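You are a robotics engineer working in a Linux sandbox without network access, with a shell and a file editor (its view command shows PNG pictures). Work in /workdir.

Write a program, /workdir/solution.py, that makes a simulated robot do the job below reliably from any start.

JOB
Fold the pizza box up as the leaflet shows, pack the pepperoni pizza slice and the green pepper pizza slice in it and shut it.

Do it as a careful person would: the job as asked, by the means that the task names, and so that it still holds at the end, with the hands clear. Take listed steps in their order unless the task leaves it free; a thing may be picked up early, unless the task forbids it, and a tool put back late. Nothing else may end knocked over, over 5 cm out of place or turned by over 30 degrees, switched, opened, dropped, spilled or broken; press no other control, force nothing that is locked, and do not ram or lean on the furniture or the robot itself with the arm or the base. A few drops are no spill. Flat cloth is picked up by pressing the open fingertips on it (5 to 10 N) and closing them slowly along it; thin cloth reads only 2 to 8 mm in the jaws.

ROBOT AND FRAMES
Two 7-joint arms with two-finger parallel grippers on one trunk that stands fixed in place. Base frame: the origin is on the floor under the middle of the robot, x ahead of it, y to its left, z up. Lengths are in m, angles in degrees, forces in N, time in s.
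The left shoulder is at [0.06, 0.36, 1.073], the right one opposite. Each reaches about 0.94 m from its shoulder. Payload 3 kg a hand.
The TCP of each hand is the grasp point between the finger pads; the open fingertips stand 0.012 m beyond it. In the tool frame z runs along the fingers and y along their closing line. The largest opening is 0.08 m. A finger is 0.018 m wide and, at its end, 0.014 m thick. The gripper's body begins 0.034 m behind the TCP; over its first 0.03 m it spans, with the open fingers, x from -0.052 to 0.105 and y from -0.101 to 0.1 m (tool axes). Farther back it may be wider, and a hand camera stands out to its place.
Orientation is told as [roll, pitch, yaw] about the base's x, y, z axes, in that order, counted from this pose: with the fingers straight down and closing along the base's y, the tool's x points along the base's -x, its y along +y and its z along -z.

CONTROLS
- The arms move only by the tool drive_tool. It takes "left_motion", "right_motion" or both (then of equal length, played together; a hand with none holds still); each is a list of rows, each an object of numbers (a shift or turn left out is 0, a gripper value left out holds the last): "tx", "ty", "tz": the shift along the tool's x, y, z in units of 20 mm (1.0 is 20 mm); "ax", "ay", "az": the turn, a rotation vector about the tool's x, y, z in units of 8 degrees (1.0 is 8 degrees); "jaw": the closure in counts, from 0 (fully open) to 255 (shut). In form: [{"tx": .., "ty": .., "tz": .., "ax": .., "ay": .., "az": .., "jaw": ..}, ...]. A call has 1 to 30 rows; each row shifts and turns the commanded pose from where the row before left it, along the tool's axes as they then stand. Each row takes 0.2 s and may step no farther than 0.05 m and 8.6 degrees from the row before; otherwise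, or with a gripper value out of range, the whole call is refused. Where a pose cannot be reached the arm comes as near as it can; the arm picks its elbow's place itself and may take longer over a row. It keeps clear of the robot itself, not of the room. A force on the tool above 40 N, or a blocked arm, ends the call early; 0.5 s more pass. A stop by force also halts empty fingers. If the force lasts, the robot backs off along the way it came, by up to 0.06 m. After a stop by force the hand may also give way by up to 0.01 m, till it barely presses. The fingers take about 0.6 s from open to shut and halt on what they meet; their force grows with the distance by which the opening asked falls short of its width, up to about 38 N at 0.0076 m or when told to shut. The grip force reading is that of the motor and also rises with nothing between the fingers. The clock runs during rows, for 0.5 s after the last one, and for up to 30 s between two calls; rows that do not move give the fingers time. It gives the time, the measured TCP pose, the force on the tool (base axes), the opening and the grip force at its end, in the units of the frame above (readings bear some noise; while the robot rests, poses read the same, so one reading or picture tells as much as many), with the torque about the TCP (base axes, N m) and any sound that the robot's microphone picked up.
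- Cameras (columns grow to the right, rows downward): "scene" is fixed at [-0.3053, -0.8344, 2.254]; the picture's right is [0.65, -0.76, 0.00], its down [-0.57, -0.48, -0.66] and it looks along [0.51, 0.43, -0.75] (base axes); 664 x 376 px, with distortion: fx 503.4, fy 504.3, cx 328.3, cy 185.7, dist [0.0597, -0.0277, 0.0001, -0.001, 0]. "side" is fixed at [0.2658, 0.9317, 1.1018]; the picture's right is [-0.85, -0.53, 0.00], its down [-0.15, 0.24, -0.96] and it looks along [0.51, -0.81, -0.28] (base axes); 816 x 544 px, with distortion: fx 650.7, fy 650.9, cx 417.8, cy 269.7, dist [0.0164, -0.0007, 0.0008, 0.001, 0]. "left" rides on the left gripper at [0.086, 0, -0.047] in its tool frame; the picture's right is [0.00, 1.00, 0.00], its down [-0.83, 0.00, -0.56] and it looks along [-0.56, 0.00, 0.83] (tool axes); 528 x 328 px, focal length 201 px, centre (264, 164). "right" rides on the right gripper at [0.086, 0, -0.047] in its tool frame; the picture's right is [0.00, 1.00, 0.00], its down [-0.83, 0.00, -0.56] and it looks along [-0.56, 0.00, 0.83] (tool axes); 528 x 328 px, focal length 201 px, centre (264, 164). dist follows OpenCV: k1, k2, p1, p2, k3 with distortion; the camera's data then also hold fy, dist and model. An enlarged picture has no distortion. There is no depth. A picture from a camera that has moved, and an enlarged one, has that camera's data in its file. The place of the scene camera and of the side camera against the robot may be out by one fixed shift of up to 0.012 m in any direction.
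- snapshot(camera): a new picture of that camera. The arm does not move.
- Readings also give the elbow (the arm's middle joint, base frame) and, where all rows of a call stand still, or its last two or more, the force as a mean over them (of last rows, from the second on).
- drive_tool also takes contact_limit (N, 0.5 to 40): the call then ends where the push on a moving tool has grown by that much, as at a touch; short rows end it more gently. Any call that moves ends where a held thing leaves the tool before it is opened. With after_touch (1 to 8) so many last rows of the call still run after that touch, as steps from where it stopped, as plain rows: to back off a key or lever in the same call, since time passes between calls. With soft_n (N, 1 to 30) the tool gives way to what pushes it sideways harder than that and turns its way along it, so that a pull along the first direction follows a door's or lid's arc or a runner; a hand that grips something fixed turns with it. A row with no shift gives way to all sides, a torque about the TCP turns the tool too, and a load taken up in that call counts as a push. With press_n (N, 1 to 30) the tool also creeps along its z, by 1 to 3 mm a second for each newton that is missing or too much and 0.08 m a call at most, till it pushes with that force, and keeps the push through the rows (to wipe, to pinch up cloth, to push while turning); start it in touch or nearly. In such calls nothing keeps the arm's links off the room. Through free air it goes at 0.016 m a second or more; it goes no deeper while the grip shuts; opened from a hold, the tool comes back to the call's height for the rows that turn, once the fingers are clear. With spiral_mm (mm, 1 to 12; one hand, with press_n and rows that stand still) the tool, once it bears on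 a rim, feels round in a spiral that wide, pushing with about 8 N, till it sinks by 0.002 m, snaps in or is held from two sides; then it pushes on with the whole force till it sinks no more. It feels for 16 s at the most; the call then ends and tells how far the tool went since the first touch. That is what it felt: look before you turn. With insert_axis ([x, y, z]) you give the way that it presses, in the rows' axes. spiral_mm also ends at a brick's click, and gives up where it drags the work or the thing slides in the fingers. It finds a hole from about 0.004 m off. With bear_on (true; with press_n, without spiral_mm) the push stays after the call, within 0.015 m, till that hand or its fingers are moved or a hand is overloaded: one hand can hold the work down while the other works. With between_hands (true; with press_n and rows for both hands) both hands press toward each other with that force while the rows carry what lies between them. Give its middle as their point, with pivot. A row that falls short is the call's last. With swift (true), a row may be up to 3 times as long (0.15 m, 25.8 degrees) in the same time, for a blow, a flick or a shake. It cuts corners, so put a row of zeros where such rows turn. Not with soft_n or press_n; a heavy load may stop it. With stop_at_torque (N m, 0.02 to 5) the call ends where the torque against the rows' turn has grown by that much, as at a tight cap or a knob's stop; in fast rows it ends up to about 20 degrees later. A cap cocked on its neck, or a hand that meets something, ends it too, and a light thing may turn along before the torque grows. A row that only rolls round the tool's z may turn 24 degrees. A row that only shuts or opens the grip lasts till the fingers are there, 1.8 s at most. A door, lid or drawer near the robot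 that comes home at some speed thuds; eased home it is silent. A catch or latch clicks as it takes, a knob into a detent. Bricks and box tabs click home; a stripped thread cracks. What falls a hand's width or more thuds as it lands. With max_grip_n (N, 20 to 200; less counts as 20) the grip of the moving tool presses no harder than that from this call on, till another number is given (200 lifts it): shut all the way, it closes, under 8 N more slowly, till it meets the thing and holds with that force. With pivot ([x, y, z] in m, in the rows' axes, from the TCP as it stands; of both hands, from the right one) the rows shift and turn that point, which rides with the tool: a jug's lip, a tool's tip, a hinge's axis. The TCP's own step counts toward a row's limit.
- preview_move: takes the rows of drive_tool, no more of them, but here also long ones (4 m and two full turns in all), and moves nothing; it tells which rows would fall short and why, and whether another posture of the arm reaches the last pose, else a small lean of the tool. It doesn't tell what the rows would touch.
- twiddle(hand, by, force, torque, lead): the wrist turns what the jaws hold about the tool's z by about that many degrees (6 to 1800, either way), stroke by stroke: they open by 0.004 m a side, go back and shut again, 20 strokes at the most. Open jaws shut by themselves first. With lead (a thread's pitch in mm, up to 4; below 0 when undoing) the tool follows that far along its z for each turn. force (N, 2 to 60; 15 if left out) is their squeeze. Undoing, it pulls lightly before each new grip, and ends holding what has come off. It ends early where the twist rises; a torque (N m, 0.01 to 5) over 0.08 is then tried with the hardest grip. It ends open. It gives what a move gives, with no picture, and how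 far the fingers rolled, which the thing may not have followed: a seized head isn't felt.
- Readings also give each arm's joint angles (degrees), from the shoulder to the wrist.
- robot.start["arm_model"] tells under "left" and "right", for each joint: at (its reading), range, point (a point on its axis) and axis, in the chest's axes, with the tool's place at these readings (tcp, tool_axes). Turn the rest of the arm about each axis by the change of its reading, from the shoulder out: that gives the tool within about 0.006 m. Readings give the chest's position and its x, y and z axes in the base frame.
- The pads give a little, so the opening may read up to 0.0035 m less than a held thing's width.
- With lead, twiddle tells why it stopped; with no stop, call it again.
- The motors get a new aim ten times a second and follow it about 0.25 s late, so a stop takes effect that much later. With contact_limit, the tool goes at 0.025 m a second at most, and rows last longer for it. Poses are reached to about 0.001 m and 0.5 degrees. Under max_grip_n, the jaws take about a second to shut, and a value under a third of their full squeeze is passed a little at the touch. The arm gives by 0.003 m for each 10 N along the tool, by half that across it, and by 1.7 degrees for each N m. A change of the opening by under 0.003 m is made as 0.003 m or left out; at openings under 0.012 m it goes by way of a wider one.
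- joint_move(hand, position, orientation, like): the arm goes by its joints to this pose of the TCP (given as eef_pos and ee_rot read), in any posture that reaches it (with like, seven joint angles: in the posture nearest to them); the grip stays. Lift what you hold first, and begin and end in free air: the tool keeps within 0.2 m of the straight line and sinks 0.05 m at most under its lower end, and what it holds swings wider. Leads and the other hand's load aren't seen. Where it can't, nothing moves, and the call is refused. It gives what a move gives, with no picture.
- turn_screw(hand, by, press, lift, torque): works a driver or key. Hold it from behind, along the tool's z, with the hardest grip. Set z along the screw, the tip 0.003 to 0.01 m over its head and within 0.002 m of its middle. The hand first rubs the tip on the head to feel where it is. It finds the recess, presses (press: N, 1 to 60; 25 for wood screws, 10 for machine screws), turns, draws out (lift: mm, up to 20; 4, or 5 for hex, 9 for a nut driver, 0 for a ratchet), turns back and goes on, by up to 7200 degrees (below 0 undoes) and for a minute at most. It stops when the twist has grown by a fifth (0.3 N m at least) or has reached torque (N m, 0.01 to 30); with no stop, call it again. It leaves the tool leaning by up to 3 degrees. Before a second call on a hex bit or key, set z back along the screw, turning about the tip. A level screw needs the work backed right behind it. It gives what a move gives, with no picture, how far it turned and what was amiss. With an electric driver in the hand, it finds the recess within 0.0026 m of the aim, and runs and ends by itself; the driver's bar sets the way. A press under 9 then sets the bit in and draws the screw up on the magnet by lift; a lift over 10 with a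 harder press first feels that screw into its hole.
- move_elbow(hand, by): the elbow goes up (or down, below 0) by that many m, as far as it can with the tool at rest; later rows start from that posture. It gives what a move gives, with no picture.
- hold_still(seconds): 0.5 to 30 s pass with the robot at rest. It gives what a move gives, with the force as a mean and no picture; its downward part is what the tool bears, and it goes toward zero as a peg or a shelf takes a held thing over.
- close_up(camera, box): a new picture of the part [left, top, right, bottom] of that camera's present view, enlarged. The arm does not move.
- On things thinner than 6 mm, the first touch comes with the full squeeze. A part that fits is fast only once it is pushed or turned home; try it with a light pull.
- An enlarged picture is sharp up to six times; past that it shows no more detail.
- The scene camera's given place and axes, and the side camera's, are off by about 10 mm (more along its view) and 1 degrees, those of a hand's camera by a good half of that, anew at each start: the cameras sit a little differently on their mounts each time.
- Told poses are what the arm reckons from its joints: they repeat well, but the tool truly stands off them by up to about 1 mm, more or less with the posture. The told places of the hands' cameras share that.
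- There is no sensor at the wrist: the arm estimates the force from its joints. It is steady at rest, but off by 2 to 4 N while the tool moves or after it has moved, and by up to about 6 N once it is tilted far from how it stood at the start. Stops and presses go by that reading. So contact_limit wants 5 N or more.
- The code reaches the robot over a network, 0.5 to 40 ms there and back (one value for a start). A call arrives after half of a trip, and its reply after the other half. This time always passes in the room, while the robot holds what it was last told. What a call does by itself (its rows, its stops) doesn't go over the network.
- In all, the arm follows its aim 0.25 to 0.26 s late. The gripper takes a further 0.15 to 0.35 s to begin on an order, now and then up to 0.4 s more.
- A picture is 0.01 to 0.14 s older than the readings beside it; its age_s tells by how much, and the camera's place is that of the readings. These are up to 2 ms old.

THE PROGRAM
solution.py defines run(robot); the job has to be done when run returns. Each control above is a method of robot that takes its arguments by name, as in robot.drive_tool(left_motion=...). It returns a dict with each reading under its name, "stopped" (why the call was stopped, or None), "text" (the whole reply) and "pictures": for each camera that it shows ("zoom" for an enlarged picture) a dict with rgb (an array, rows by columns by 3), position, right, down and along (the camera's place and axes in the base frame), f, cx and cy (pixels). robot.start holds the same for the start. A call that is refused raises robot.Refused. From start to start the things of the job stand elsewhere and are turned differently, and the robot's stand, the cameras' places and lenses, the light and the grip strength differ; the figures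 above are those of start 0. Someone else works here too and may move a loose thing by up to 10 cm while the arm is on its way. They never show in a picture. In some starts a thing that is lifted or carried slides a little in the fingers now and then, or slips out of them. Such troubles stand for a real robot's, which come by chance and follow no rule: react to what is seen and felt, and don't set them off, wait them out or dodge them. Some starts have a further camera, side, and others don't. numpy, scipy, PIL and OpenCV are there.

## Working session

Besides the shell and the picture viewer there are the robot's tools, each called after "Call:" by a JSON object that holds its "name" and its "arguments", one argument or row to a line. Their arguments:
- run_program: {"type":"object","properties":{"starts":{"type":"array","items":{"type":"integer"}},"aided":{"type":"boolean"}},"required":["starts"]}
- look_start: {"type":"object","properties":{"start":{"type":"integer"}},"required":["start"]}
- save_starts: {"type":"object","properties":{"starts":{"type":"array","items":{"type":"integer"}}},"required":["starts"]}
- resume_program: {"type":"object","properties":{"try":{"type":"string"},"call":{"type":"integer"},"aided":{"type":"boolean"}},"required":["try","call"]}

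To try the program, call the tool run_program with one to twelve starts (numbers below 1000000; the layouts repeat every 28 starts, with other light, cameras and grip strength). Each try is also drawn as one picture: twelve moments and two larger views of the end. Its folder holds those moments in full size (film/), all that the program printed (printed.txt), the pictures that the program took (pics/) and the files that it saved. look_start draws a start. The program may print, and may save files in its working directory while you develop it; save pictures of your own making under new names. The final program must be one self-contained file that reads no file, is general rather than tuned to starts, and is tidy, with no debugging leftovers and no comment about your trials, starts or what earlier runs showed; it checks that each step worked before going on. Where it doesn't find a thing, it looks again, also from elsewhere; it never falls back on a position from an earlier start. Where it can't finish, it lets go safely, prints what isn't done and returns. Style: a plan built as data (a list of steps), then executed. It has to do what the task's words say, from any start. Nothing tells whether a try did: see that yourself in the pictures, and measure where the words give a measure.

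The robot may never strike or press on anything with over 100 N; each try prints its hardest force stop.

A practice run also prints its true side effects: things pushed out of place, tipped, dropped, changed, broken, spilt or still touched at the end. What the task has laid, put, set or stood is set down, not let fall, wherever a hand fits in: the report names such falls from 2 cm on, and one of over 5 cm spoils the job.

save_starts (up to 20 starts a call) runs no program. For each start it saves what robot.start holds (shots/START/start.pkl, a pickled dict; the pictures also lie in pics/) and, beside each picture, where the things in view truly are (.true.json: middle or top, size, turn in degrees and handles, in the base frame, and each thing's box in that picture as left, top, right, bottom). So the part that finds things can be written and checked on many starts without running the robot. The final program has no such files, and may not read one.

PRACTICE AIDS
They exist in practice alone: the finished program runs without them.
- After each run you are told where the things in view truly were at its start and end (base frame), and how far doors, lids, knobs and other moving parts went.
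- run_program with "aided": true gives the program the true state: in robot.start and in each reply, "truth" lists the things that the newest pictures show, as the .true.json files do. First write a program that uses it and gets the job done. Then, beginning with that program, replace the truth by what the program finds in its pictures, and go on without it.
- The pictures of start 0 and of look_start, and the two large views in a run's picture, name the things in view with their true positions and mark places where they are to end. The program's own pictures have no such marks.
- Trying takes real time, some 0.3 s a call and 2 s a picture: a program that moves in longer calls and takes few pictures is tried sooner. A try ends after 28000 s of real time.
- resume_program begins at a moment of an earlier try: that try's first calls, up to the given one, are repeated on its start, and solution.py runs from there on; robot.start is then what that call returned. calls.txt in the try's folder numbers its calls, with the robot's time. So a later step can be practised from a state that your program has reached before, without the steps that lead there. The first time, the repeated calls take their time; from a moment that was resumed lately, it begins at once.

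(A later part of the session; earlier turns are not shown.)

```bash
cd /workdir; cat src/c_see.py src/d_cell.py
```

```text
class Shot:
    """A picture of a hand's camera. Its tone is 0 on the blue table, about 0.5 on grey things and 1 on the card."""

    def __init__(self, hand, picture, tcp):
        self.hand, self.tcp, self.f = hand, tcp, picture["f"]
        self.origin = 1000 * np.array(picture["position"], float)
        self.axes = Rotation.from_matrix(np.c_[picture["right"], picture["down"], picture["along"]]).as_matrix()
        self.centre = vec(picture["cx"], picture["cy"]) - 0.5
        self.rgb = np.asarray(picture["rgb"], np.float32)
        soft = cv2.GaussianBlur(self.rgb, (0, 0), 0.8) + 6
        warmth = np.log(soft[..., 0] / soft[..., 2])
        blue = (warmth < -0.15) & (soft[..., 2] > 60)
        self.tone = (warmth - (np.median(warmth[blue]) if blue.sum() > 500 else -0.38)) / 0.76
        self.step = self.rgb[..., 0] - self.rgb[..., 2]
        self.bare = np.ones(self.tone.shape, np.uint8)

    def corrected(self, mount, sag=np.zeros(6)):
        """This picture, with the camera shifted and turned on its mount, and the hand off its told pose by a sag."""
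        shot, lean = copy.copy(self), turn(sag[3:], 1.0)
        shot.origin = self.tcp + sag[:3] + lean @ (self.origin + self.axes @ mount[:3] - self.tcp)
        shot.axes = lean @ self.axes @ turn(mount[3:], 1.0)
        return shot

    def project(self, points):
        seen = (points - self.origin) @ self.axes
        return self.centre + self.f * seen[..., :2] / np.maximum(seen[..., 2:], 1e-3)

    @staticmethod
    def sample(image, pixels, outside=0.5):
        flat = np.clip(pixels, -9, 9999).reshape(-1, 2).astype(np.float32)
        flat = np.pad(flat, ((0, -len(flat) % 1024), (0, 0))).reshape(-1, 1024, 2)
        values = cv2.remap(image, flat, None, cv2.INTER_LINEAR, borderValue=(outside,) * 3)
        return values.reshape(-1, *image.shape[2:])[:pixels.size // 2].reshape(*pixels.shape[:-1], *image.shape[2:])


def rim(outline, spacing):
    """Points along an outline, each with the direction of its edge."""
    points, ways = [], []
    for a, b in zip(outline, outline[1:] + outline[:1]):
        a, b = vec(*a, 0), vec(*b, 0)
        length = np.linalg.norm(b - a)
        n = int(length / spacing + 0.4)
        points += [a + (b - a) * (k + 0.5) / n for k in range(n)]
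        ways += [(b - a) / length] * n
    return np.array(points), np.array(ways)


RIMS = {name: rim(outline, 7.0) for name, (_, _, _, outline) in PANELS.items()}


def place(frame, points):
    return frame.origin + points @ frame.axes.T


def match_outline(shot, box, folds, reach):
    """Pairs points on the outline of the box as it should look with the card-to-table edges within some pixels of them."""
    frames = panels(box, folds)
    cover = np.zeros(3 * np.array(shot.tone.shape), np.uint8)
    corners = {}
    for name, frame in frames.items():
        solid = np.array([(u, v, z) for z in (0, CARD) for u, v in PANELS[name][3]], float)
        corners[name] = np.clip(shot.project(place(frame, solid)), -3000, 3000)
        for face in np.split(corners[name], 2):
            cv2.fillPoly(cover, [np.int32(face * 48)], 1, shift=4)
    steps = np.arange(-reach - 4, reach + 4.1, 0.5)
    matches = []
    for name, frame in frames.items():
        points, ways = RIMS[name]
        low, high = (shot.project(place(frame, points + Z * z)) for z in (0, CARD))
        along = shot.project(place(frame, points + ways)) - low
        normal = along[:, ::-1] * (1, -1) / (np.linalg.norm(along, axis=1)[:, None] + 1e-9)
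        normal *= np.sign(((low - corners[name].mean(axis=0)) * normal).sum(axis=1))[:, None]
        top = ((high - low) * normal).sum(axis=1) > 0
        pixel = np.where(top[:, None], high, low)
        free = sum(shot.sample(cover, 3 * (pixel + k * normal), 1) for k in (0.7, 1.5, 2.5, 5)) == 0
        lines = pixel[:, None] + steps[:, None] * normal[:, None]
        tone, step = shot.sample(shot.tone, lines), shot.sample(shot.step, lines, 0)
        edge = (np.minimum(tone[:, :-16], tone[:, 2:-14]) > 0.72) & (np.maximum(tone[:, 14:-2], tone[:, 16:]) < 0.3)
        edge &= shot.sample(shot.bare, lines[:, 8:-8], 0) > 0
        drop = (step[:, 7:-9] - step[:, 9:-7]) * edge / (1 + (steps[8:-8] / reach) ** 2)
        inside, outside = pixel - 2.5 * normal, pixel + 3 * normal
        wrong = free & (shot.sample(cover, 3 * inside, 0) > 0) & (shot.sample(shot.bare, outside, 0) > 0)
        wrong &= (shot.sample(shot.tone, inside) < 0.3) | (shot.sample(shot.tone, outside) > 0.85)
        found, offsets = free & (drop.max(axis=1) > 5), []
        for profile, k in zip(step[found], drop[found].argmax(axis=1) + 8):
            fall = np.maximum(profile[k - 4:k + 4] - profile[k - 3:k + 5], 0) ** 2
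            offsets.append(fall @ (steps[k - 4:k + 4] + 0.25) / fall.sum())
        matches.append((name, (points + np.outer(top, Z * CARD))[found], pixel[found] + normal[found] * np.array(offsets)[:, None],
                        normal[found], wrong.sum()))
    return matches


def fit_box(shots, mount, box, folds, loose=None, calibrate=False, reaches=(12, 6, 3, 2), unsure=(60, 20)):
    """Fits the box's place to one camera's pictures; with it the loose folds (name: how unsure) and, if asked, the mount.

    Gives the box, its folds, the mount, and for each panel how many outline points fit and how many are plainly wrong.
    """
    loose = loose or {}
    stands = [next(k for k, other in enumerate(shots) if np.linalg.norm(other.tcp - shot.tcp) < 3) for shot in shots]
    stands = np.unique(stands, return_inverse=True)[1]
    start = np.r_[box.origin[:2], box.yaw, [folds.get(name, 0.0) for name in loose], mount, np.zeros(6 * stands.max() + 6)]
    spread = np.r_[unsure[0], unsure, list(loose.values()), vec(6, 6, 6, 0.6, 0.6, 0.6) * (1 if calibrate else 1e-3),
                   [0.4, 0.4, 0.6, 0.2, 0.2, 0.1] * (stands.max() + 1)]

    def unpack(x):
        x = start + x * spread
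        sixes = x[3 + len(loose):].reshape(-1, 6)
        views = [shot.corrected(sixes[0], sixes[1 + k]) for shot, k in zip(shots, stands)]
        return Frame((*x[:2], box.origin[2]), x[2]), {**folds, **dict(zip(loose, x[3:]))}, sixes[0], views

    def misses(x, matches):
        at, bent, _, views = unpack(x)
        frames = panels(at, bent)
        return [(name, ((view.project(place(frames[name], points)) - pixels) * normals).sum(axis=1), wrong)
                for view, found in zip(views, matches) for name, points, pixels, normals, wrong in found]

    def cost(x, matches, scale):
        miss = np.concatenate([each for _, each, _ in misses(x, matches)])
        return np.r_[np.sign(miss) * np.sqrt(np.log1p((miss / scale) ** 2)), x]

    x = np.zeros(len(start))
    for reach in reaches:
        at, bent, _, views = unpack(x)
        matches = [match_outline(view, at, bent, reach) for view in views]
        x = least_squares(cost, x, args=(matches, reach / 4), method="lm", max_nfev=8 * len(x)).x
    fits = {name: np.zeros(2, int) for name in PANELS}
    for name, miss, wrong in misses(x, matches):
        fits[name] += (np.abs(miss) < 1.2).sum(), wrong
    return (*unpack(x)[:3], fits)


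def search_box(shots, folds, xs, ys, yaws):
    """The place on a grid at which the box covers the most card and the least table, with table all round it."""
    flat = Frame((0, 0, 0), 0)
    inner, plan = [], np.zeros((800, 800), np.uint8)
    for name, (_, _, _, outline) in PANELS.items():
        frame, points = panel(flat, name, folds), rim(outline, 45.0 if name != "wall top" else 999.0)[0].reshape(-1, 3)
        middle = vec(*np.mean(outline, axis=0), 0)
        inner += list(place(frame, points + 10 * (middle - points) / np.linalg.norm(middle - points, axis=1)[:, None]))
        cv2.fillPoly(plan, [np.int32(place(frame, np.array([(*p, 0) for p in outline]))[:, :2] + 400)], 1)
    ring = max(cv2.findContours(cv2.dilate(plan, np.ones((25, 25))), cv2.RETR_EXTERNAL, cv2.CHAIN_APPROX_NONE)[0], key=len)[::30, 0] - 400.0
    points = np.vstack([inner, np.c_[ring, np.zeros(len(ring))]])
    weights = np.r_[np.ones(len(inner)), -0.5 * np.ones(len(ring))] / len(inner)
    maps = [cv2.GaussianBlur(np.float32(shot.tone > 0.75) - np.float32(shot.tone < 0.25), (0, 0), 2) for shot in shots]
    grid = np.array([(x, y, TABLE) for x in xs for y in ys])
    best = []
    for yaw in yaws:
        placed = grid[:, None] + points @ turn(Z, yaw).T
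        score = sum(shot.sample(image, shot.project(placed), 0) for shot, image in zip(shots, maps)) @ weights
        best.append((score.max(), Frame(grid[score.argmax()], yaw)))
    return max(best, key=lambda each: each[0])[1]


def top_view(shot, image, frame, us, vs, outside):
    """A picture as it lies on a level plane: rows along the frame's u, columns along its v."""
    u, v = np.meshgrid(us, vs, indexing="ij")
    return shot.sample(image, shot.project(place(frame, np.dstack([u, v, 0 * u]))), outside)


HUES = np.float32([(0, 1, 0), (1.5, -1.5, 0), (0, 0.7, -0.7)])


def slice_pattern(name, step):
    """The top of a slice in a dark margin: cheese, four toppings in a zigzag, sauce and crust."""
    image = np.full((121, 273, 3), (140, 105, 65), np.float32)
    image[7:114, 7:266] = 190, 80, 55
    image[7:114, 7:222] = 245, 235, 165
    image[14:107, 234:258] = 228, 172, 95
    for k in range(4):
        if name == "pepperoni":
            cv2.circle(image, (42 + 50 * k, 60 + 17 * (-1) ** k), 25, (185, 80, 78), -1)
        else:
            cv2.circle(image, (42 + 50 * k, 60 - 17 * (-1) ** k), 23, (95, 110, 55), 6)
    frame = (np.arange(-(half // step), half // step + 1) * step * 2 + 2 * half for half in (30, 68))
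    rows, columns = (np.int32(each) for each in frame)
    return np.ascontiguousarray(cv2.GaussianBlur(image, (0, 0), 1.5 * step)[rows][:, columns])


def find_slice(shot, name, around, radius):
    """The axes of a slice whose top is level with a point and within a distance of it, and how well it matches (0 to 1)."""
    best, image = (-1.0, Frame(around, 0.0)), cv2.transform(shot.rgb, HUES)
    for step, turns in ((2.5, np.arange(0, 360, 6)), (1.0, np.arange(-4.5, 5, 1.5))):
        pattern, guess = cv2.transform(slice_pattern(name, step), HUES), best[1]
        us, vs = (np.arange(-(radius // step) - n // 2, radius // step + n // 2 + 1) * step for n in pattern.shape[:2])
        best, margin = (-1.0, guess), round(7 / step)
        cheese = np.s_[margin:-margin, margin:-4 * margin]
        for angle in turns:
            frame = Frame(guess.origin, guess.yaw + angle)
            view = top_view(shot, image, frame, us, vs, 0)
            scores = sum(cv2.matchTemplate(view[part], pattern[part], cv2.TM_CCOEFF_NORMED) for part in (np.s_[:], cheese)) / 2
            spot = np.unravel_index(scores.argmax(), scores.shape)
            if scores[spot] > best[0]:
                best = (scores[spot], Frame(frame.point(*(vec(*spot) - radius // step) * step, 0), frame.yaw))
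        radius = 8
    return best[1], float(best[0])


class Room:
    """Where the table is free, seen from above. Low things are the board and the slices; all else counts as tall."""

    STEP, XS, YS = 5.0, np.arange(100, 1300, 5.0), np.arange(-800, 1100, 5.0)
    low = BOARD + SLICE + 4

    def __init__(self, shots, box, slices):
        level = Frame((0, 0, TABLE), 0.0)
        free = np.zeros((len(self.XS), len(self.YS)), np.uint8)
        for shot in shots:
            blue = np.float32((shot.tone < 0.25) & (shot.rgb[..., 2] > 70))
            free |= top_view(shot, blue, level, self.XS, self.YS, 0) > 0.5
        _, labels, sizes, _ = cv2.connectedComponentsWithStats(cv2.morphologyEx(free, cv2.MORPH_OPEN, np.ones((3, 3))))
        free = np.uint8((labels > 0) & (sizes[labels, cv2.CC_STAT_AREA] > 0.15 * sizes[1:, cv2.CC_STAT_AREA].max()))
        fronts = self.XS[free.argmax(axis=0)][free.sum(axis=0) > 40]
        self.edge = float(np.percentile(fronts, 30))
        for _, _, _, outline in PANELS.values():
            corners = self.cells(place(box, np.array([(*p, 0) for p in outline], float)))
            cv2.fillPoly(free, [corners[:, ::-1].copy()], 1)
            cv2.polylines(free, [corners[:, ::-1].copy()], True, 1, 4)
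        free[self.XS < self.edge + 20] = 1
        free = cv2.morphologyEx(free, cv2.MORPH_CLOSE, np.ones((4, 4)))
        low = np.zeros_like(free)
        for each in slices:
            cv2.line(low, *(tuple(map(int, self.cells(each.point(0, v, 0))[::-1])) for v in (-50, 50)), 1, 38)
        self.maps = [self.STEP * (cv2.distanceTransform(mask, cv2.DIST_L2, 5) - cv2.distanceTransform(1 - mask, cv2.DIST_L2, 5))
                     for mask in (free, free | low)]

    def cells(self, points):
        return np.int32(np.round((points[..., :2] - (self.XS[0], self.YS[0])) / self.STEP))

    def clearance(self, points):
        """How far each point is from the things on the table."""
        cells = np.clip(self.cells(points), 0, (len(self.XS) - 1, len(self.YS) - 1))
        anything, tall = (each[cells[..., 0], cells[..., 1]] for each in self.maps)
        height = points[..., 2] - TABLE
        return np.minimum(np.maximum(anything, 3 * (height - self.low)), tall + 0.2 * height)

    def bare(self, shot):
        """The pixels of a picture whose rays pass the other things by and end on free table."""
        rows, columns = np.indices(shot.tone.shape)
        rays = np.dstack([columns - shot.centre[0], rows - shot.centre[1], np.full(rows.shape, shot.f)]) @ shot.axes.T
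        ends, passing = (shot.origin + rays * (z - shot.origin[2]) / np.minimum(rays[..., 2:], -1) for z in (TABLE, TABLE + BOARD))
        return (np.minimum(self.clearance(ends), self.clearance(passing)) > 14) & (ends[..., 0] > self.edge + 8)


LOCAL = Frame((0, 0, 0), 0.0)
SLICES = ("green pepper", "pepperoni")
LID = ("back wall", "lid")
MATCH = 0.45
PARK = {"left": Pose((400, 500, 1100), DOWN, 80), "right": Pose((400, -500, 1100), DOWN, 80)}
SURVEY = {"left": Pose((520, 280, 1130), grip(0, (V, 18)), 80), "right": Pose((520, -220, 1130), grip(0, (V, 18)), 80)}

# Corners of the gripper's body, its camera and the wrist, in tool axes.
HULL = np.array([(x, y, z) for xs, ys, zs in (((-31, 31), (-103, 0, 103), (-34, -108)), ((108,), (-17, 17), (-48, -81)), ((-53,), (0,), (-43,)),
                                              ((-55, 55), (0,), (-200, -270)), ((0,), (-55, 55), (-200, -270)))
                 for x in xs for y in ys for z in zs], float)


def hull(pose):
    half = (80 if pose.gap is None else pose.gap) / 2 + 14
    return pose.p + np.vstack([(0, -half, 12), (0, half, 12), HULL]) @ pose.R.T


def hand_parts(pose, gap):
    """The corners of a gripper's body and of each of its fingers."""
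    finger = np.array([(x, gap / 2 + y, z) for x in (-11, 11) for y, z in ((-2, 14), (18, 14), (-2, -25), (45, -25))])
    return [pose.p + part @ pose.R.T for part in (HULL, finger, finger * (1, -1, 1))]


def outline(box, folds, spacing=40.0):
    """Points along the edges of all panels."""
    return np.vstack([place(frame, np.vstack([[(*p, 0) for p in PANELS[name][3]], *rim(PANELS[name][3], spacing)[0]]))
                      for name, frame in panels(box, folds).items()])


class Cell:
    """The robot with what it knows of the table: where the box lies, how far it is folded, and where there is room."""

    def __init__(self, robot):
        self.rig = Rig(robot)
        self.mounts = {hand: np.zeros(6) for hand in HANDS}
        self.calibrated = set()
        self.box, self.folds, self.room, self.slices, self.packed = None, {}, None, {}, {}
        self.hold = None

    def shoot(self, hand):
        picture = self.rig.call("snapshot", camera=hand)["pictures"][hand]
        shot = Shot(hand, picture, self.rig.pose(hand).p)
        if self.room:
            shot.bare = np.uint8(self.room.bare(self.view(shot)))
        for each in HANDS:
            for part in hand_parts(self.rig.pose(each), self.rig.gap(each)):
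                if ((part - shot.origin) @ shot.axes[:, 2]).min() > 10:
                    cv2.fillConvexPoly(shot.bare, cv2.convexHull(np.int32(self.view(shot).project(part))), 0)
        return shot

    def view(self, shot):
        return shot.corrected(self.mounts[shot.hand])

    def top(self, shape={}):
        """The height of the box's highest edge."""
        return TABLE + 30 if self.box is None else max(outline(self.box, {**self.folds, **shape})[:, 2].max(), TABLE + 30)

    def aloft(self, hand, pose, level):
        """A pose above a given one, over a level and far enough from the shoulder and from tall things for the hand to turn."""
        pose = pose.shifted(Z * max(0, level - hull(pose)[:, 2].min()))
        pose = pose.shifted(U * max(0, CRAMPED + 50 - self.rig.arms[hand].span(pose.p, pose.R[:, 2])))
        return pose.shifted(-U * np.clip(125 - self.room.clearance(pose.p), 0, 90)) if self.room else pose

    def travel(self, hand, pose, then=(), swivel=15.0):
        """Goes over everything on the table to a pose, in a posture that can go on to further poses."""
        rig, level = self.rig, self.top() + 25
        for extra in (0, 40, 90, 150):
            start, end = (self.aloft(hand, each, level + extra) for each in (rig.aim[hand], pose))
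            first = rig.arms[hand].posture(start, near=np.array(rig.read[hand + "_joint angles"], float))[0]
            angles, miss = rig.postures(hand, [end, pose, *then], swivel)
            way = [hull(Pose(*rig.arms[hand].forward(first + (angles[0] - first) * k)[2:])) for k in np.linspace(0, 1, 12)]
            if np.min(way, axis=(0, 1))[2] > level - 12:
                break
        if miss > 3:
            raise Trouble("a pose was out of reach")
        if np.linalg.norm(start.p - rig.aim[hand].p) > 1:
            rig.move(hand, rig.aim[hand].shifted(Z * (start.p - rig.aim[hand].p)), start)
        try:
            rig.swing(hand, end, angles[0])
        except rig.robot.Refused:
            rig.move(hand, end)
        if np.linalg.norm(end.p - pose.p) > 1 or pose.gap is not None and abs(pose.gap - rig.gap(hand)) > 3:
            rig.move(hand, pose.shifted(Z * (end.p - pose.p)), pose, step=25)

    def park(self, hand):
        if np.linalg.norm(self.rig.pose(hand).p - PARK[hand].p) > 30:
            self.travel(hand, PARK[hand])

    def aside(self, hand):
        """Makes sure that a hand is out of the other's way."""
        if np.linalg.norm((self.rig.pose(hand).p - self.box.origin)[:2]) < 330:
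            self.park(hand)

    def overviews(self):
        """Pictures of the whole table by both hands, from one pair of places after another."""
        for shift in ((0, 0, 0), (60, -110, 0), (-40, 130, 30)):
            for hand in HANDS[::1 if shift[1] > 0 else -1]:
                self.travel(hand, SURVEY[hand].shifted(vec(*shift)))
            yield [self.view(self.shoot(hand)) for hand in HANDS]

    def survey(self):
        """Finds the box, the slices and the free room, from as many places as it takes."""
        shots = []
        for pair in self.overviews():
            shots += pair
            self.box = self.find_box(pair)
            for name in SLICES:
                found, score = max((find_slice(shot, name, vec(720, -100, TABLE + BOARD + SLICE), 420) for shot in pair), key=lambda each: each[1])
                if score > MATCH:
                    self.slices[name] = found
            if len(shots) > 2 and self.box is not None and len(self.slices) == len(SLICES):
                self.room = Room(shots, self.box, self.slices.values())
                return
        raise Trouble("the box or a slice is not to be seen")

    def relocate(self, shapes):
        """Measures the box anew, and searches the table for it if it is not where it was."""
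        overviews = self.overviews()
        while True:
            try:
                return self.inspect("left", None, shapes)
            except Trouble:
                pair = next(overviews, None)
                if pair is None:
                    raise
                self.box = self.find_box(pair) or self.box

    def find_box(self, shots):
        """The box wherever it lies, or None."""
        best = (40, None)
        for half in (0, 180):
            guess = search_box(shots, self.folds, np.arange(450, 950, 16), np.arange(-400, 650, 16), half + np.arange(-90, 90, 6))
            for shot in shots:
                box, _, _, fits = fit_box([shot], np.zeros(6), guess, self.folds, calibrate=True, reaches=(14, 6, 3))
                good, wrong = sum(fits.values())
                best = max(best, (good - 5 * wrong, box), key=lambda each: each[0])
        return best[1]

    def calibrate(self, hand):
        """Finds how a hand's camera sits on its mount, from pictures of the box taken while the hand turns on the spot."""
        if self.calibrated:
            self.overlook(other(hand), 1)
        self.park(other(hand))
        spot = vec(*self.box.point(0, 30, 0)[:2], self.top() + 170)
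        shoulder = self.rig.arms[hand].points[1] * (1, 1, 0) + spot * Z
        while self.rig.arms[hand].spare(spot, -Z) < 40 or self.room.clearance(spot) < 125:
            spot += 0.02 * (shoulder - spot)
        yaws = (-190, -80, 30) if hand == "left" else (170, 60, -50)
        poses = [Pose(spot, grip(yaw), 80) for yaw in yaws]
        self.travel(hand, poses[0], poses[1:])
        shots = [self.shoot(hand)]
        for pose in poses[1:]:
            self.rig.move(hand, pose, angle=20)
            shots.append(self.shoot(hand))
        for y in (-170, 170):
            pose = Pose(vec(min(spot[0], 540), spot[1] + y, spot[2] + 30), grip(0), 80)
            if self.rig.arms[hand].spare(pose.p, -Z) > 20:
                self.rig.move(hand, pose)
                shots.append(self.shoot(hand))
        loose = slack(self.folds)
        for guess, unsure in ((lambda: self.box, (2, 0.2) if self.calibrated else (60, 20)), (lambda: self.find_box(shots) or self.box, (60, 20))):
            box, folds, mount, fits = fit_box(shots, np.zeros(6), guess(), self.folds, loose, True, (16, 8, 4, 2), unsure)
            if trusty(fits, 200):
                self.box, self.folds, self.mounts[hand] = box, folds, mount
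                self.calibrated.add(hand)
                return
        raise Trouble("the %s camera does not make out the box" % hand)

    def look(self, hand, loose=None, shapes=()):
        """Measures the box and its loose folds with a hand's camera. Of other shapes that it may have, one is taken if it fits clearly better."""
        shot, known, near = self.shoot(hand), self.box, np.arange(-120, 121, 8.0)

        def fit(shape, far, reaches=(12, 6, 3, 2)):
            folds, guess = {**self.folds, **shape}, known
            if far:
                guess = search_box([self.view(shot)], folds, known.origin[0] + near, known.origin[1] + near, known.yaw + np.arange(-40, 41, 4))
            free = {**slack(folds), **(loose or {}), **dict.fromkeys(shape, 12.0)}
            box, folds, _, fits = fit_box([shot], self.mounts[hand], guess, folds, free, False, reaches, (60, 20) if far else (4, 1.5))
            doubt = 8 + sum((folds[name] - angle) ** 2 for name, angle in shape.items()) / 50 if shape else 0
            return sum(fits.values()) @ (1, -2) - doubt, box, folds, fits

        for far in (False, True):
            tries = [fit({}, far, (4, 3, 2))] + [fit(shape, far) for shape in ({}, *shapes)]
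            _, box, folds, self.fits = max(tries, key=lambda each: each[0])
            if len(tries) > 2: print("MERIT", np.array([each[0] for each in tries]).round())
            if trusty(self.fits, 30):
                self.box, self.folds = box, folds
                return
        raise Trouble("the box is not where it was")

    def overlook(self, hand, e, loose=None, shapes=()):
        """Looks down on the box from over its front (e = -1) or back (e = 1) end, where its place shows best."""
        self.travel(hand, self.box.pose((0, 60 * e, 150), grip(-90 * e), gap=80))
        self.look(hand, loose, shapes)

    def inspect(self, hand, loose=None, shapes=()):
        """Looks at the box from above its side, where the lid's angle shows best."""
        s = 1 if hand == "left" else -1
        self.aside(other(hand))
        eye = self.box.pose((s * 110, 40, max(240, *(self.top(shape) - TABLE + 30 for shape in ({}, *shapes)))), grip(90 + 90 * s), gap=80)
        self.travel(hand, self.within(hand, eye))
        self.look(hand, loose, shapes)

    def within(self, hand, pose):
        """A pose as near to a given one as the hand's reach and the tall things let it be."""
        arm = self.rig.arms[hand]
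        for _ in range(40):
            if arm.spare(pose.p, pose.R[:, 2]) > 30 and self.room.clearance(hull(pose)).min() > 15:
                break
            pose = pose.shifted(0.012 * (arm.points[1] - pose.p) * (1, 1, 0))
        return pose

    def angle(self, *names):
        return sum(self.folds.get(name, 0.0) for name in names)


def slack(folds):
    """The folds that shift a little by themselves: a raised lid, and raised sides and their open ears till the front wall holds them."""
    angle = Counter(folds)
    sides = [name for name in PANELS if name.endswith("side") and angle[name] > 10 and angle["front wall"] < 78]
    ears = [name for name in PANELS if PANELS[name][0] in sides and angle[PANELS[name][0]] > 60 and angle[name] < 10]
    return {**dict.fromkeys(sides + [name for name in LID if angle["back wall"] > 10], 2.0), **dict.fromkeys(ears, 4.0)}


def other(hand):
    return HANDS[1 - HANDS.index(hand)]


def trusty(fits, least):
    good, wrong = sum(fits.values())
    return good >= least and wrong <= 0.15 * good
```

```bash
cd /workdir; cat src/e_place.py src/e_side.py
```

```text
SIDES = {-1: "left", 1: "right"}
UPRIGHT = 74.0


class Pinch:
    """A hold on a standing side by its faces."""

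    def __init__(self, hand, s, v, yaw, lean):
        self.hand, self.s, self.v, self.yaw, self.lean, self.angle = hand, s, v, yaw, lean, 90.0

    def pose(self, box, gap=None):
        at = (self.s * (91.5 + 26 * cos(self.angle)), self.v, 1.5 + 26 * sin(self.angle))
        return box.pose(at, grip(self.yaw, (U, self.lean), (V, self.s * (90 - self.angle))), gap=gap)

    def stroke(self):
        return self.hand, [self.pose(LOCAL)]

    def eye(self, cell):
        """A place over the tray's middle, from which neither side is seen edge on."""
        return cell.within(self.hand, cell.box.pose((0, self.v, 150), grip(self.yaw), gap=40))

    def look(self, cell, loose=None, shapes=()):
        cell.rig.move(self.hand, self.eye(cell))
        cell.look(self.hand, loose, shapes)

    def take(self, cell, then=()):
        rig = cell.rig
        cell.travel(self.hand, self.eye(cell), [self.pose(box) for box in (cell.box, *then)])
        cell.look(self.hand)
        self.angle = min(cell.angle(SIDES[self.s] + " side"), 90)
        above = self.pose(cell.box).shifted(60 * Z)
        rig.play({self.hand: rig.line(self.hand, [above], 30) + [above] + above.towards(self.pose(cell.box), 12, 8)})
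        rig.jaws(self.hand, 0, 6)
        cell.hold = self
        self.check(cell)

    def check(self, cell):
        if not 0.8 < cell.rig.gap(self.hand) < 6:
            raise Trouble("the jaws do not hold the %s side" % SIDES[self.s])

    def press(self, cell, force):
        cell.rig.move(self.hand, self.pose(cell.box).shifted(cell.rig.give(self.hand, -force * Z)), step=2)

    def carry(self, cell, boxes):
        for k in range(0, len(boxes), 8):
            cell.rig.move(self.hand, *(self.pose(box).shifted(0.5 * Z) for box in boxes[k:k + 8]), step=12, angle=4, carrying=True)
            cell.box = boxes[k:k + 8][-1]
            self.check(cell)

    def set_down(self, cell):
        rig, cell.hold = cell.rig, None
        aim, low = rig.aim[self.hand], self.pose(cell.box)
        if np.linalg.norm((aim.p - low.p)[:2]) > 25:
            low = aim.shifted(Z * (low.p - aim.p))
        if rig.gap(self.hand) > 0.8:
            rig.move(self.hand, low, step=3, angle=3)

    def release(self, cell):
        self.set_down(cell)
        cell.rig.jaws(self.hand, 30, 4)
        cell.rig.shift(self.hand, 90 * Z, step=20)


def lie(box):
    return vec(*box.origin[:2], box.yaw)


def laid(points, places):
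    """Points given in the box's axes, for each of the places (x, y, yaw) where the box may lie."""
    (x, y, yaw), (u, v, z) = places.T[..., None], np.transpose(points)
    return np.dstack([x + cos(yaw) * u - sin(yaw) * v, y + sin(yaw) * u + cos(yaw) * v, TABLE + z + 0 * x])


def lack(margin, wanted, scale):
    return (np.maximum(wanted - margin, 0) / scale) ** 2


def box_strain(cell, places):
    """How badly each place suits the box: it should be clear of other things and lie on the table."""
    shape = outline(LOCAL, cell.folds)
    points = laid(shape, places)
    borne = (shape[:, 2] < 10) & (np.abs(shape[:, 1]) < 150)
    return lack(cell.room.clearance(points).min(axis=1), 25, 7) + lack(points[:, borne, 0].min(axis=1) - cell.room.edge, 20, 10)


def hand_strain(cell, places, strokes):
    """How badly each place suits the hands' strokes on the box: they should be within reach, and clear of other things and of the table."""
    spans, corners = [], []
    for hand, poses in strokes:
        for pose in poses:
            ends = laid([pose.p, pose.p + pose.R[:, 2]], places)
            spans.append(cell.rig.arms[hand].span(ends[:, 0], ends[:, 1] - ends[:, 0]))
            corners.append(hull(pose))
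    reach = lack(STRETCHED - np.max(spans, axis=0), 35, 8) + lack(np.min(spans, axis=0), CRAMPED, 12)
    bodies = np.array(corners)[:, 2:]
    sunk = laid(bodies[bodies[..., 2] < 4], places)[..., 0].max(axis=1, initial=0)
    return reach + lack(cell.room.clearance(laid(np.vstack(corners), places)).min(axis=1), 25, 7) + lack(cell.room.edge - sunk, 25, 7)


def feasible(cell, place, strokes, margin):
    """Whether the arms can make the strokes on the box at a place, with their joints a margin short of their stops."""
    box = Frame((*place[:2], TABLE), place[2])
    return all(cell.rig.postures(hand, [box.pose(pose.p, pose.R, (0, 0, 0)) for pose in poses], margin=margin)[1] < 1 for hand, poses in strokes)


def best_place(cell, strokes, later, handy, margin):
    """The place near a handy one that best suits the box, the strokes and also later ones; None if the box lies about as well."""
    def cost(places):
        off = (places - handy) / (100, 100, 12)
        return box_strain(cell, places) + hand_strain(cell, places, strokes) + (off ** 2).sum(axis=1)

    here = lie(cell.box)
    here[2] = handy[2] + wrap(here[2] - handy[2])
    best = vec(*handy)
    for step in (vec(30, 30, 7), vec(10, 10, 2.5)):
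        places = best + step * (np.indices((13, 13, 9)).reshape(3, -1).T - (6, 6, 4))
        places = places[np.argsort(cost(places) + sum(np.minimum(hand_strain(cell, places, each), 4) for each in later))]
        least, best = next(((least, place) for least in (margin + 3, 10, 6) for place in places[:40] if feasible(cell, place, strokes, least)), (6, best))
    return None if np.diff(cost(np.array([best, here])))[0] < 3.5 and feasible(cell, here, strokes, min(margin, least - 1.5)) else best


def best_slide(cell, goal):
    """A pinch and the places along a way to a goal: straight, or turning at a spot that has room for it."""
    here, routes = lie(cell.box), []
    turns = wrap(goal[2] - here[2]) + vec(-360, 0, 360)
    for yaw in here[2] + turns[np.abs(turns) < 230]:
        end = vec(*goal[:2], yaw)
        routes.append([here, (2 * here + end) / 3, (here + 2 * end) / 3, end])
        routes += [[here, (x, y, here[2]), (x, y, yaw), end] for x in range(480, 700, 30) for y in range(40, 400, 40)]
    routes = np.array(routes)
    shares = np.linspace(0, 3, 37)
    ways = np.einsum("rkc,ks->rsc", routes, [np.interp(shares, range(4), unit) for unit in np.eye(4)])
    lengths = np.linalg.norm(np.diff(routes * (1, 1, 3), axis=1), axis=2).sum(axis=1)
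    costs = box_strain(cell, ways.reshape(-1, 3)).reshape(len(ways), -1).mean(axis=1) + lengths / 400
    v = 50 if cell.angle("back wall") < 15 else -20
    choices = []
    for pinch in [Pinch(hand, s, v, yaw, 0) for hand in cell.calibrated for s in SIDES for yaw in (-90, 90) if cell.angle(SIDES[s] + " side") > 60]:
        strain = hand_strain(cell, ways.reshape(-1, 3), [pinch.stroke()]).reshape(len(ways), -1)
        total = costs + strain.mean(axis=1) + 0.2 * strain.max(axis=1) + 0.1 * pinch.s
        choices += [(total[k], pinch, ways[k]) for k in np.argsort(total)[:3]]
    for _, pinch, way in sorted(choices, key=lambda each: each[0]):
        boxes = [Frame((x, y, TABLE), yaw) for x, y, yaw in way]
        if cell.rig.postures(pinch.hand, [pinch.pose(box) for box in boxes[::3]])[1] < 1:
            return pinch, boxes
    raise Trouble("no hand can slide the box to where it is needed")


def arrange(cell, strokes, later, handy, margin):
    """Slides the box by a standing side to where the hands can work on it, if it does not lie there."""
    goal = best_place(cell, strokes, later, handy, margin)
    if goal is None:
        return
    pinch, boxes = best_slide(cell, goal)
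    print("SLIDE", lie(cell.box), "->", lie(boxes[12]), lie(boxes[24]), goal, pinch.hand, pinch.s, pinch.yaw)
    cell.park(other(pinch.hand))
    pinch.take(cell, boxes[3::3])
    if np.linalg.norm(cell.box.origin - boxes[0].origin) > 10:
        pinch.release(cell)
        raise Trouble("the box has been moved")
    pinch.carry(cell, boxes[1:])
    pinch.release(cell)
    pinch.look(cell)


HEEL = vec(-45.5, 1.8)


class Straddle:
    """The jaws across a side's crease: the inner finger, the heel, holds the base down while the outer one, the toe, folds."""

    def __init__(self, cell, hand, s, v, yaw):
        self.cell, self.rig, self.hand, self.s, self.v, self.yaw = cell, cell.rig, hand, s, v, yaw
        self.true, self.offset, self.last = None, 0 * Z, vec(-1.7, 80)

    def pose(self, tilt, gap=80.0, box=None):
        box = box or self.cell.box
        crease = Frame(box.point(self.s * 91.5, self.v, 0), box.yaw + 90 * (1 - self.s))
        lift = np.interp(tilt, (0, 5), (CARD - HEEL[1] - 14 * sin(min(tilt, 0)), 0))
        return crease.pose((HEEL[0], 0, HEEL[1] + lift), grip(self.yaw, (V, -tilt)), (0, np.sign(self.yaw) * (gap / 2 + 14), 12))

    def stroke(self):
        return self.hand, [self.pose(0, 80, LOCAL), self.pose(26, 17, LOCAL)]

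    def eye(self):
        """A place from which the side's edge shows against the table at any angle."""
        return self.pose(0).shifted(self.cell.box.way(-60 * self.s, 0, 115), 80)

    def tips(self):
        """Where the toe's pad and the heel's outer corner are, outward from the crease and up."""
        pose, gap = self.rig.pose(self.hand), self.rig.gap(self.hand)
        tips = [self.cell.box.local(pose.p + pose.R @ vec(0, -np.sign(self.yaw) * y, 12)) for y in (gap / 2, -gap / 2 - 14)]
        return [vec(self.s * tip[0] - 91.5, tip[2]) for tip in tips]

    def seat(self, gap, press):
        """Comes down on the base with this opening. Fully open, the toe first nudges the blank along so that it is sure to touch the edge."""
        cell, rig, hand, nudge = self.cell, self.rig, self.hand, gap >= 80
        out = cell.box.way(self.s, 0, 0)
        rig.move(hand, self.pose(-1.1).shifted(65 * Z), step=25)
        rise = rig.touch(hand, self.pose(-1.1).shifted(5 * nudge * out))
        rig.shift(hand, rig.give(hand, 6 * Z) + 2 * Z, step=2)
        true = rig.settle(hand, self.pose(-2.7).shifted(5 * nudge * out + (rise + 1.5) * Z))
        if nudge:
            rig.shift(hand, -8.5 * out, step=2)
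            cell.box = Frame(cell.box.origin + out * (self.tips()[0][0] - 48), cell.box.yaw)
        else:
            rig.play({hand: [true(self.pose(-2.7, gap)).shifted((rise + 1.5) * Z, gap)] * 3})
        rig.move(hand, *(true(self.pose(-1.7, gap)).shifted(rise * Z + rig.give(hand, -each * Z)) for each in (4, press)), step=1.5)
        self.true = rig.settle(hand, Pose(rig.pose(hand).p, self.pose(-1.7).R))
        self.offset, self.last = rig.pose(hand).p - self.pose(-1.7, gap).p, vec(-1.7, gap)
        note(cell, hand, "pressed", self.tips())

    def roll(self, steps):
        """The way over the heel through steps of tilt, expected opening and asked opening."""
        path = []
        for tilt, gap, ask in steps:
            path += [self.true(self.pose(*(self.last + (vec(tilt, gap) - self.last) * k))).shifted(self.offset, ask) for k in (0.2, 0.8, 1)]
            self.last = vec(tilt, gap)
        return path

    def go(self, steps, press):
        rig, hand = self.rig, self.hand
        self.offset = self.offset + rig.give(hand, Z * np.clip(rig.force(hand)[2] - press, -8, 8) * 0.7)
        rig.play({hand: self.roll(steps)})
        note(self.cell, hand, "%.0f %.0f %.0f" % tuple(steps[-1]), self.tips())

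    def leave(self, steps):
        """Lifts the heel, which would jam as the jaws open, and lets the side spring back gently."""
        rig, hand = self.rig, self.hand
        lift = rig.pose(hand).p - rig.aim[hand].p + 3.5 * Z
        self.offset = self.offset + lift
        rig.play({hand: rig.line(hand, [rig.aim[hand].shifted(lift)], 4) + self.roll(steps)})
        note(self.cell, hand, "eased", self.tips())
        gap = max(steps[-1][2], 66)
        rig.move(hand, self.pose(15, gap).shifted(14 * Z, gap), self.pose(0).shifted(75 * Z, 80), self.eye(), step=20)


def by_edge(angle, start, short):
    """Tilt, opening and asked opening with which the toe carries the side's edge along from the angle at which it met it."""
    edge, up = vec(48 * cos(angle), 0.8 + 48 * sin(angle)) - HEEL, np.clip(48 * sin(start) - 1, 0, 16)
    tilt = np.degrees(np.arctan2(edge[1], edge[0]) - np.arcsin(up / np.linalg.norm(edge))) - np.interp(angle - start, (0, 10), (1.1, 0))
    gap = min(np.sqrt(edge @ edge - up * up) - 14, 80)
    return tilt, gap, gap - short


def by_face(angle, short, heel=HEEL):
    """Tilt, opening and asked opening with which the toe bears on the side's outer face."""
    tilt = np.interp(angle, (30, 40, 50, 60, 75, 90, 143), (-1, 3, 7, 11, 16, 20, 26))
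    face = np.outer(np.arange(0, 48.1, 0.25), (cos(angle), sin(angle))) + (1.5 * sin(angle), 1.5 - 1.5 * cos(angle)) - heel
    across, up = face @ (cos(tilt), sin(tilt)), face @ (-sin(tilt), cos(tilt))
    gap = (across - 0.4 * np.maximum(up - 17, 0))[up > -1].max() - 14
    return tilt, gap, gap - short


def lift_side(cell, jaws, name):
    """Carries a flat or low side up by its edge, so that the toe can get under it afterwards."""
    rig, start = cell.rig, cell.angle(name)
    flat, short = start < 6, 4.0
    top, press = (38, 24) if flat else (min(start + 52, 70), 19)
    jaws.seat(80 if flat else min(by_edge(start, start, 0)[1], 76.5), press)
    for angle in [start, start + 3, *np.linspace(start + 8, top, int(top - start) // 5)]:
        jaws.go([by_edge(angle, start, short)], press)
        firm = 11 - (0.1 if flat else 0.25) * angle
        short = np.clip(short + np.clip((firm - rig.squeeze(jaws.hand)) / 4.5, -1.5, 1.8), 2, 8)
    rig.wait(7)
    cell.folds[name] = 0.5 * top
    jaws.leave([by_edge(top - 8, start, 0), by_edge(top - 16, start, -4)])


def close_side(cell, jaws, name, over=143.0, press=17):
    """Closes the jaws on a raised side till it is well past upright, and holds it there so that it springs back to upright."""
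    angles = np.arange(min(cell.angle(name), 38), over + 0.1, 0.5)
    gaps = np.array([by_face(angle, 0)[1] for angle in angles])
    steps = [by_face(np.interp(-gap, -gaps, angles), 1.5) for gap in np.linspace(76, gaps[-1], 17)]
    jaws.seat(min(steps[0][1] + 2, 76.5), press)
    for k in range(0, len(steps), 2):
        jaws.go(steps[k:k + 2], press)
    jaws.go([(*steps[-1][:2], steps[-1][1] - 5.5)], press)
    cell.rig.wait(8)
    note(cell, jaws.hand, "held", jaws.tips())
    cell.folds[name] = 0.585 * over
    jaws.leave([(tilt, gap, gap) for tilt, gap, _ in steps[-2:-9:-1]])


def straddles(cell, yaws):
    """The ways to take a side that is not folded yet, the one that has been begun first."""
    todo = [s for s in SIDES if cell.angle(SIDES[s] + " side") < UPRIGHT]
    begun = [s for s in todo if cell.angle(SIDES[s] + " side") > 6]
    return [Straddle(cell, "left", s, -50 * np.sign(yaw), yaw) for s in begun or todo for yaw in yaws]


def side_strokes(cell):
    return [jaws.stroke() for jaws in straddles(cell, (-90,))]


def fold_side(cell):
    """Folds up the side that is easiest to get at, in as many goes as it takes."""
    yaw = min((-90, 90), key=lambda each: abs(wrap(cell.box.yaw + each + 70)))
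    jaws = min(straddles(cell, (yaw,)), key=lambda each: hand_strain(cell, lie(cell.box)[None], [each.stroke()]) + each.pose(0).p[0] / 100)
    name = SIDES[jaws.s] + " side"
    cell.aside(other(jaws.hand))
    cell.travel(jaws.hand, jaws.eye(), [jaws.pose(0), jaws.pose(26, 17)])
    cell.look(jaws.hand)
    for _ in range(4):
        before = cell.angle(name)
        (lift_side if before < 24 else close_side)(cell, jaws, name)
        cell.look(jaws.hand, {name: 8.0}, [{name: before}, {name: (before + cell.angle(name)) / 2}])
        if cell.angle(name) >= UPRIGHT:
            return
```

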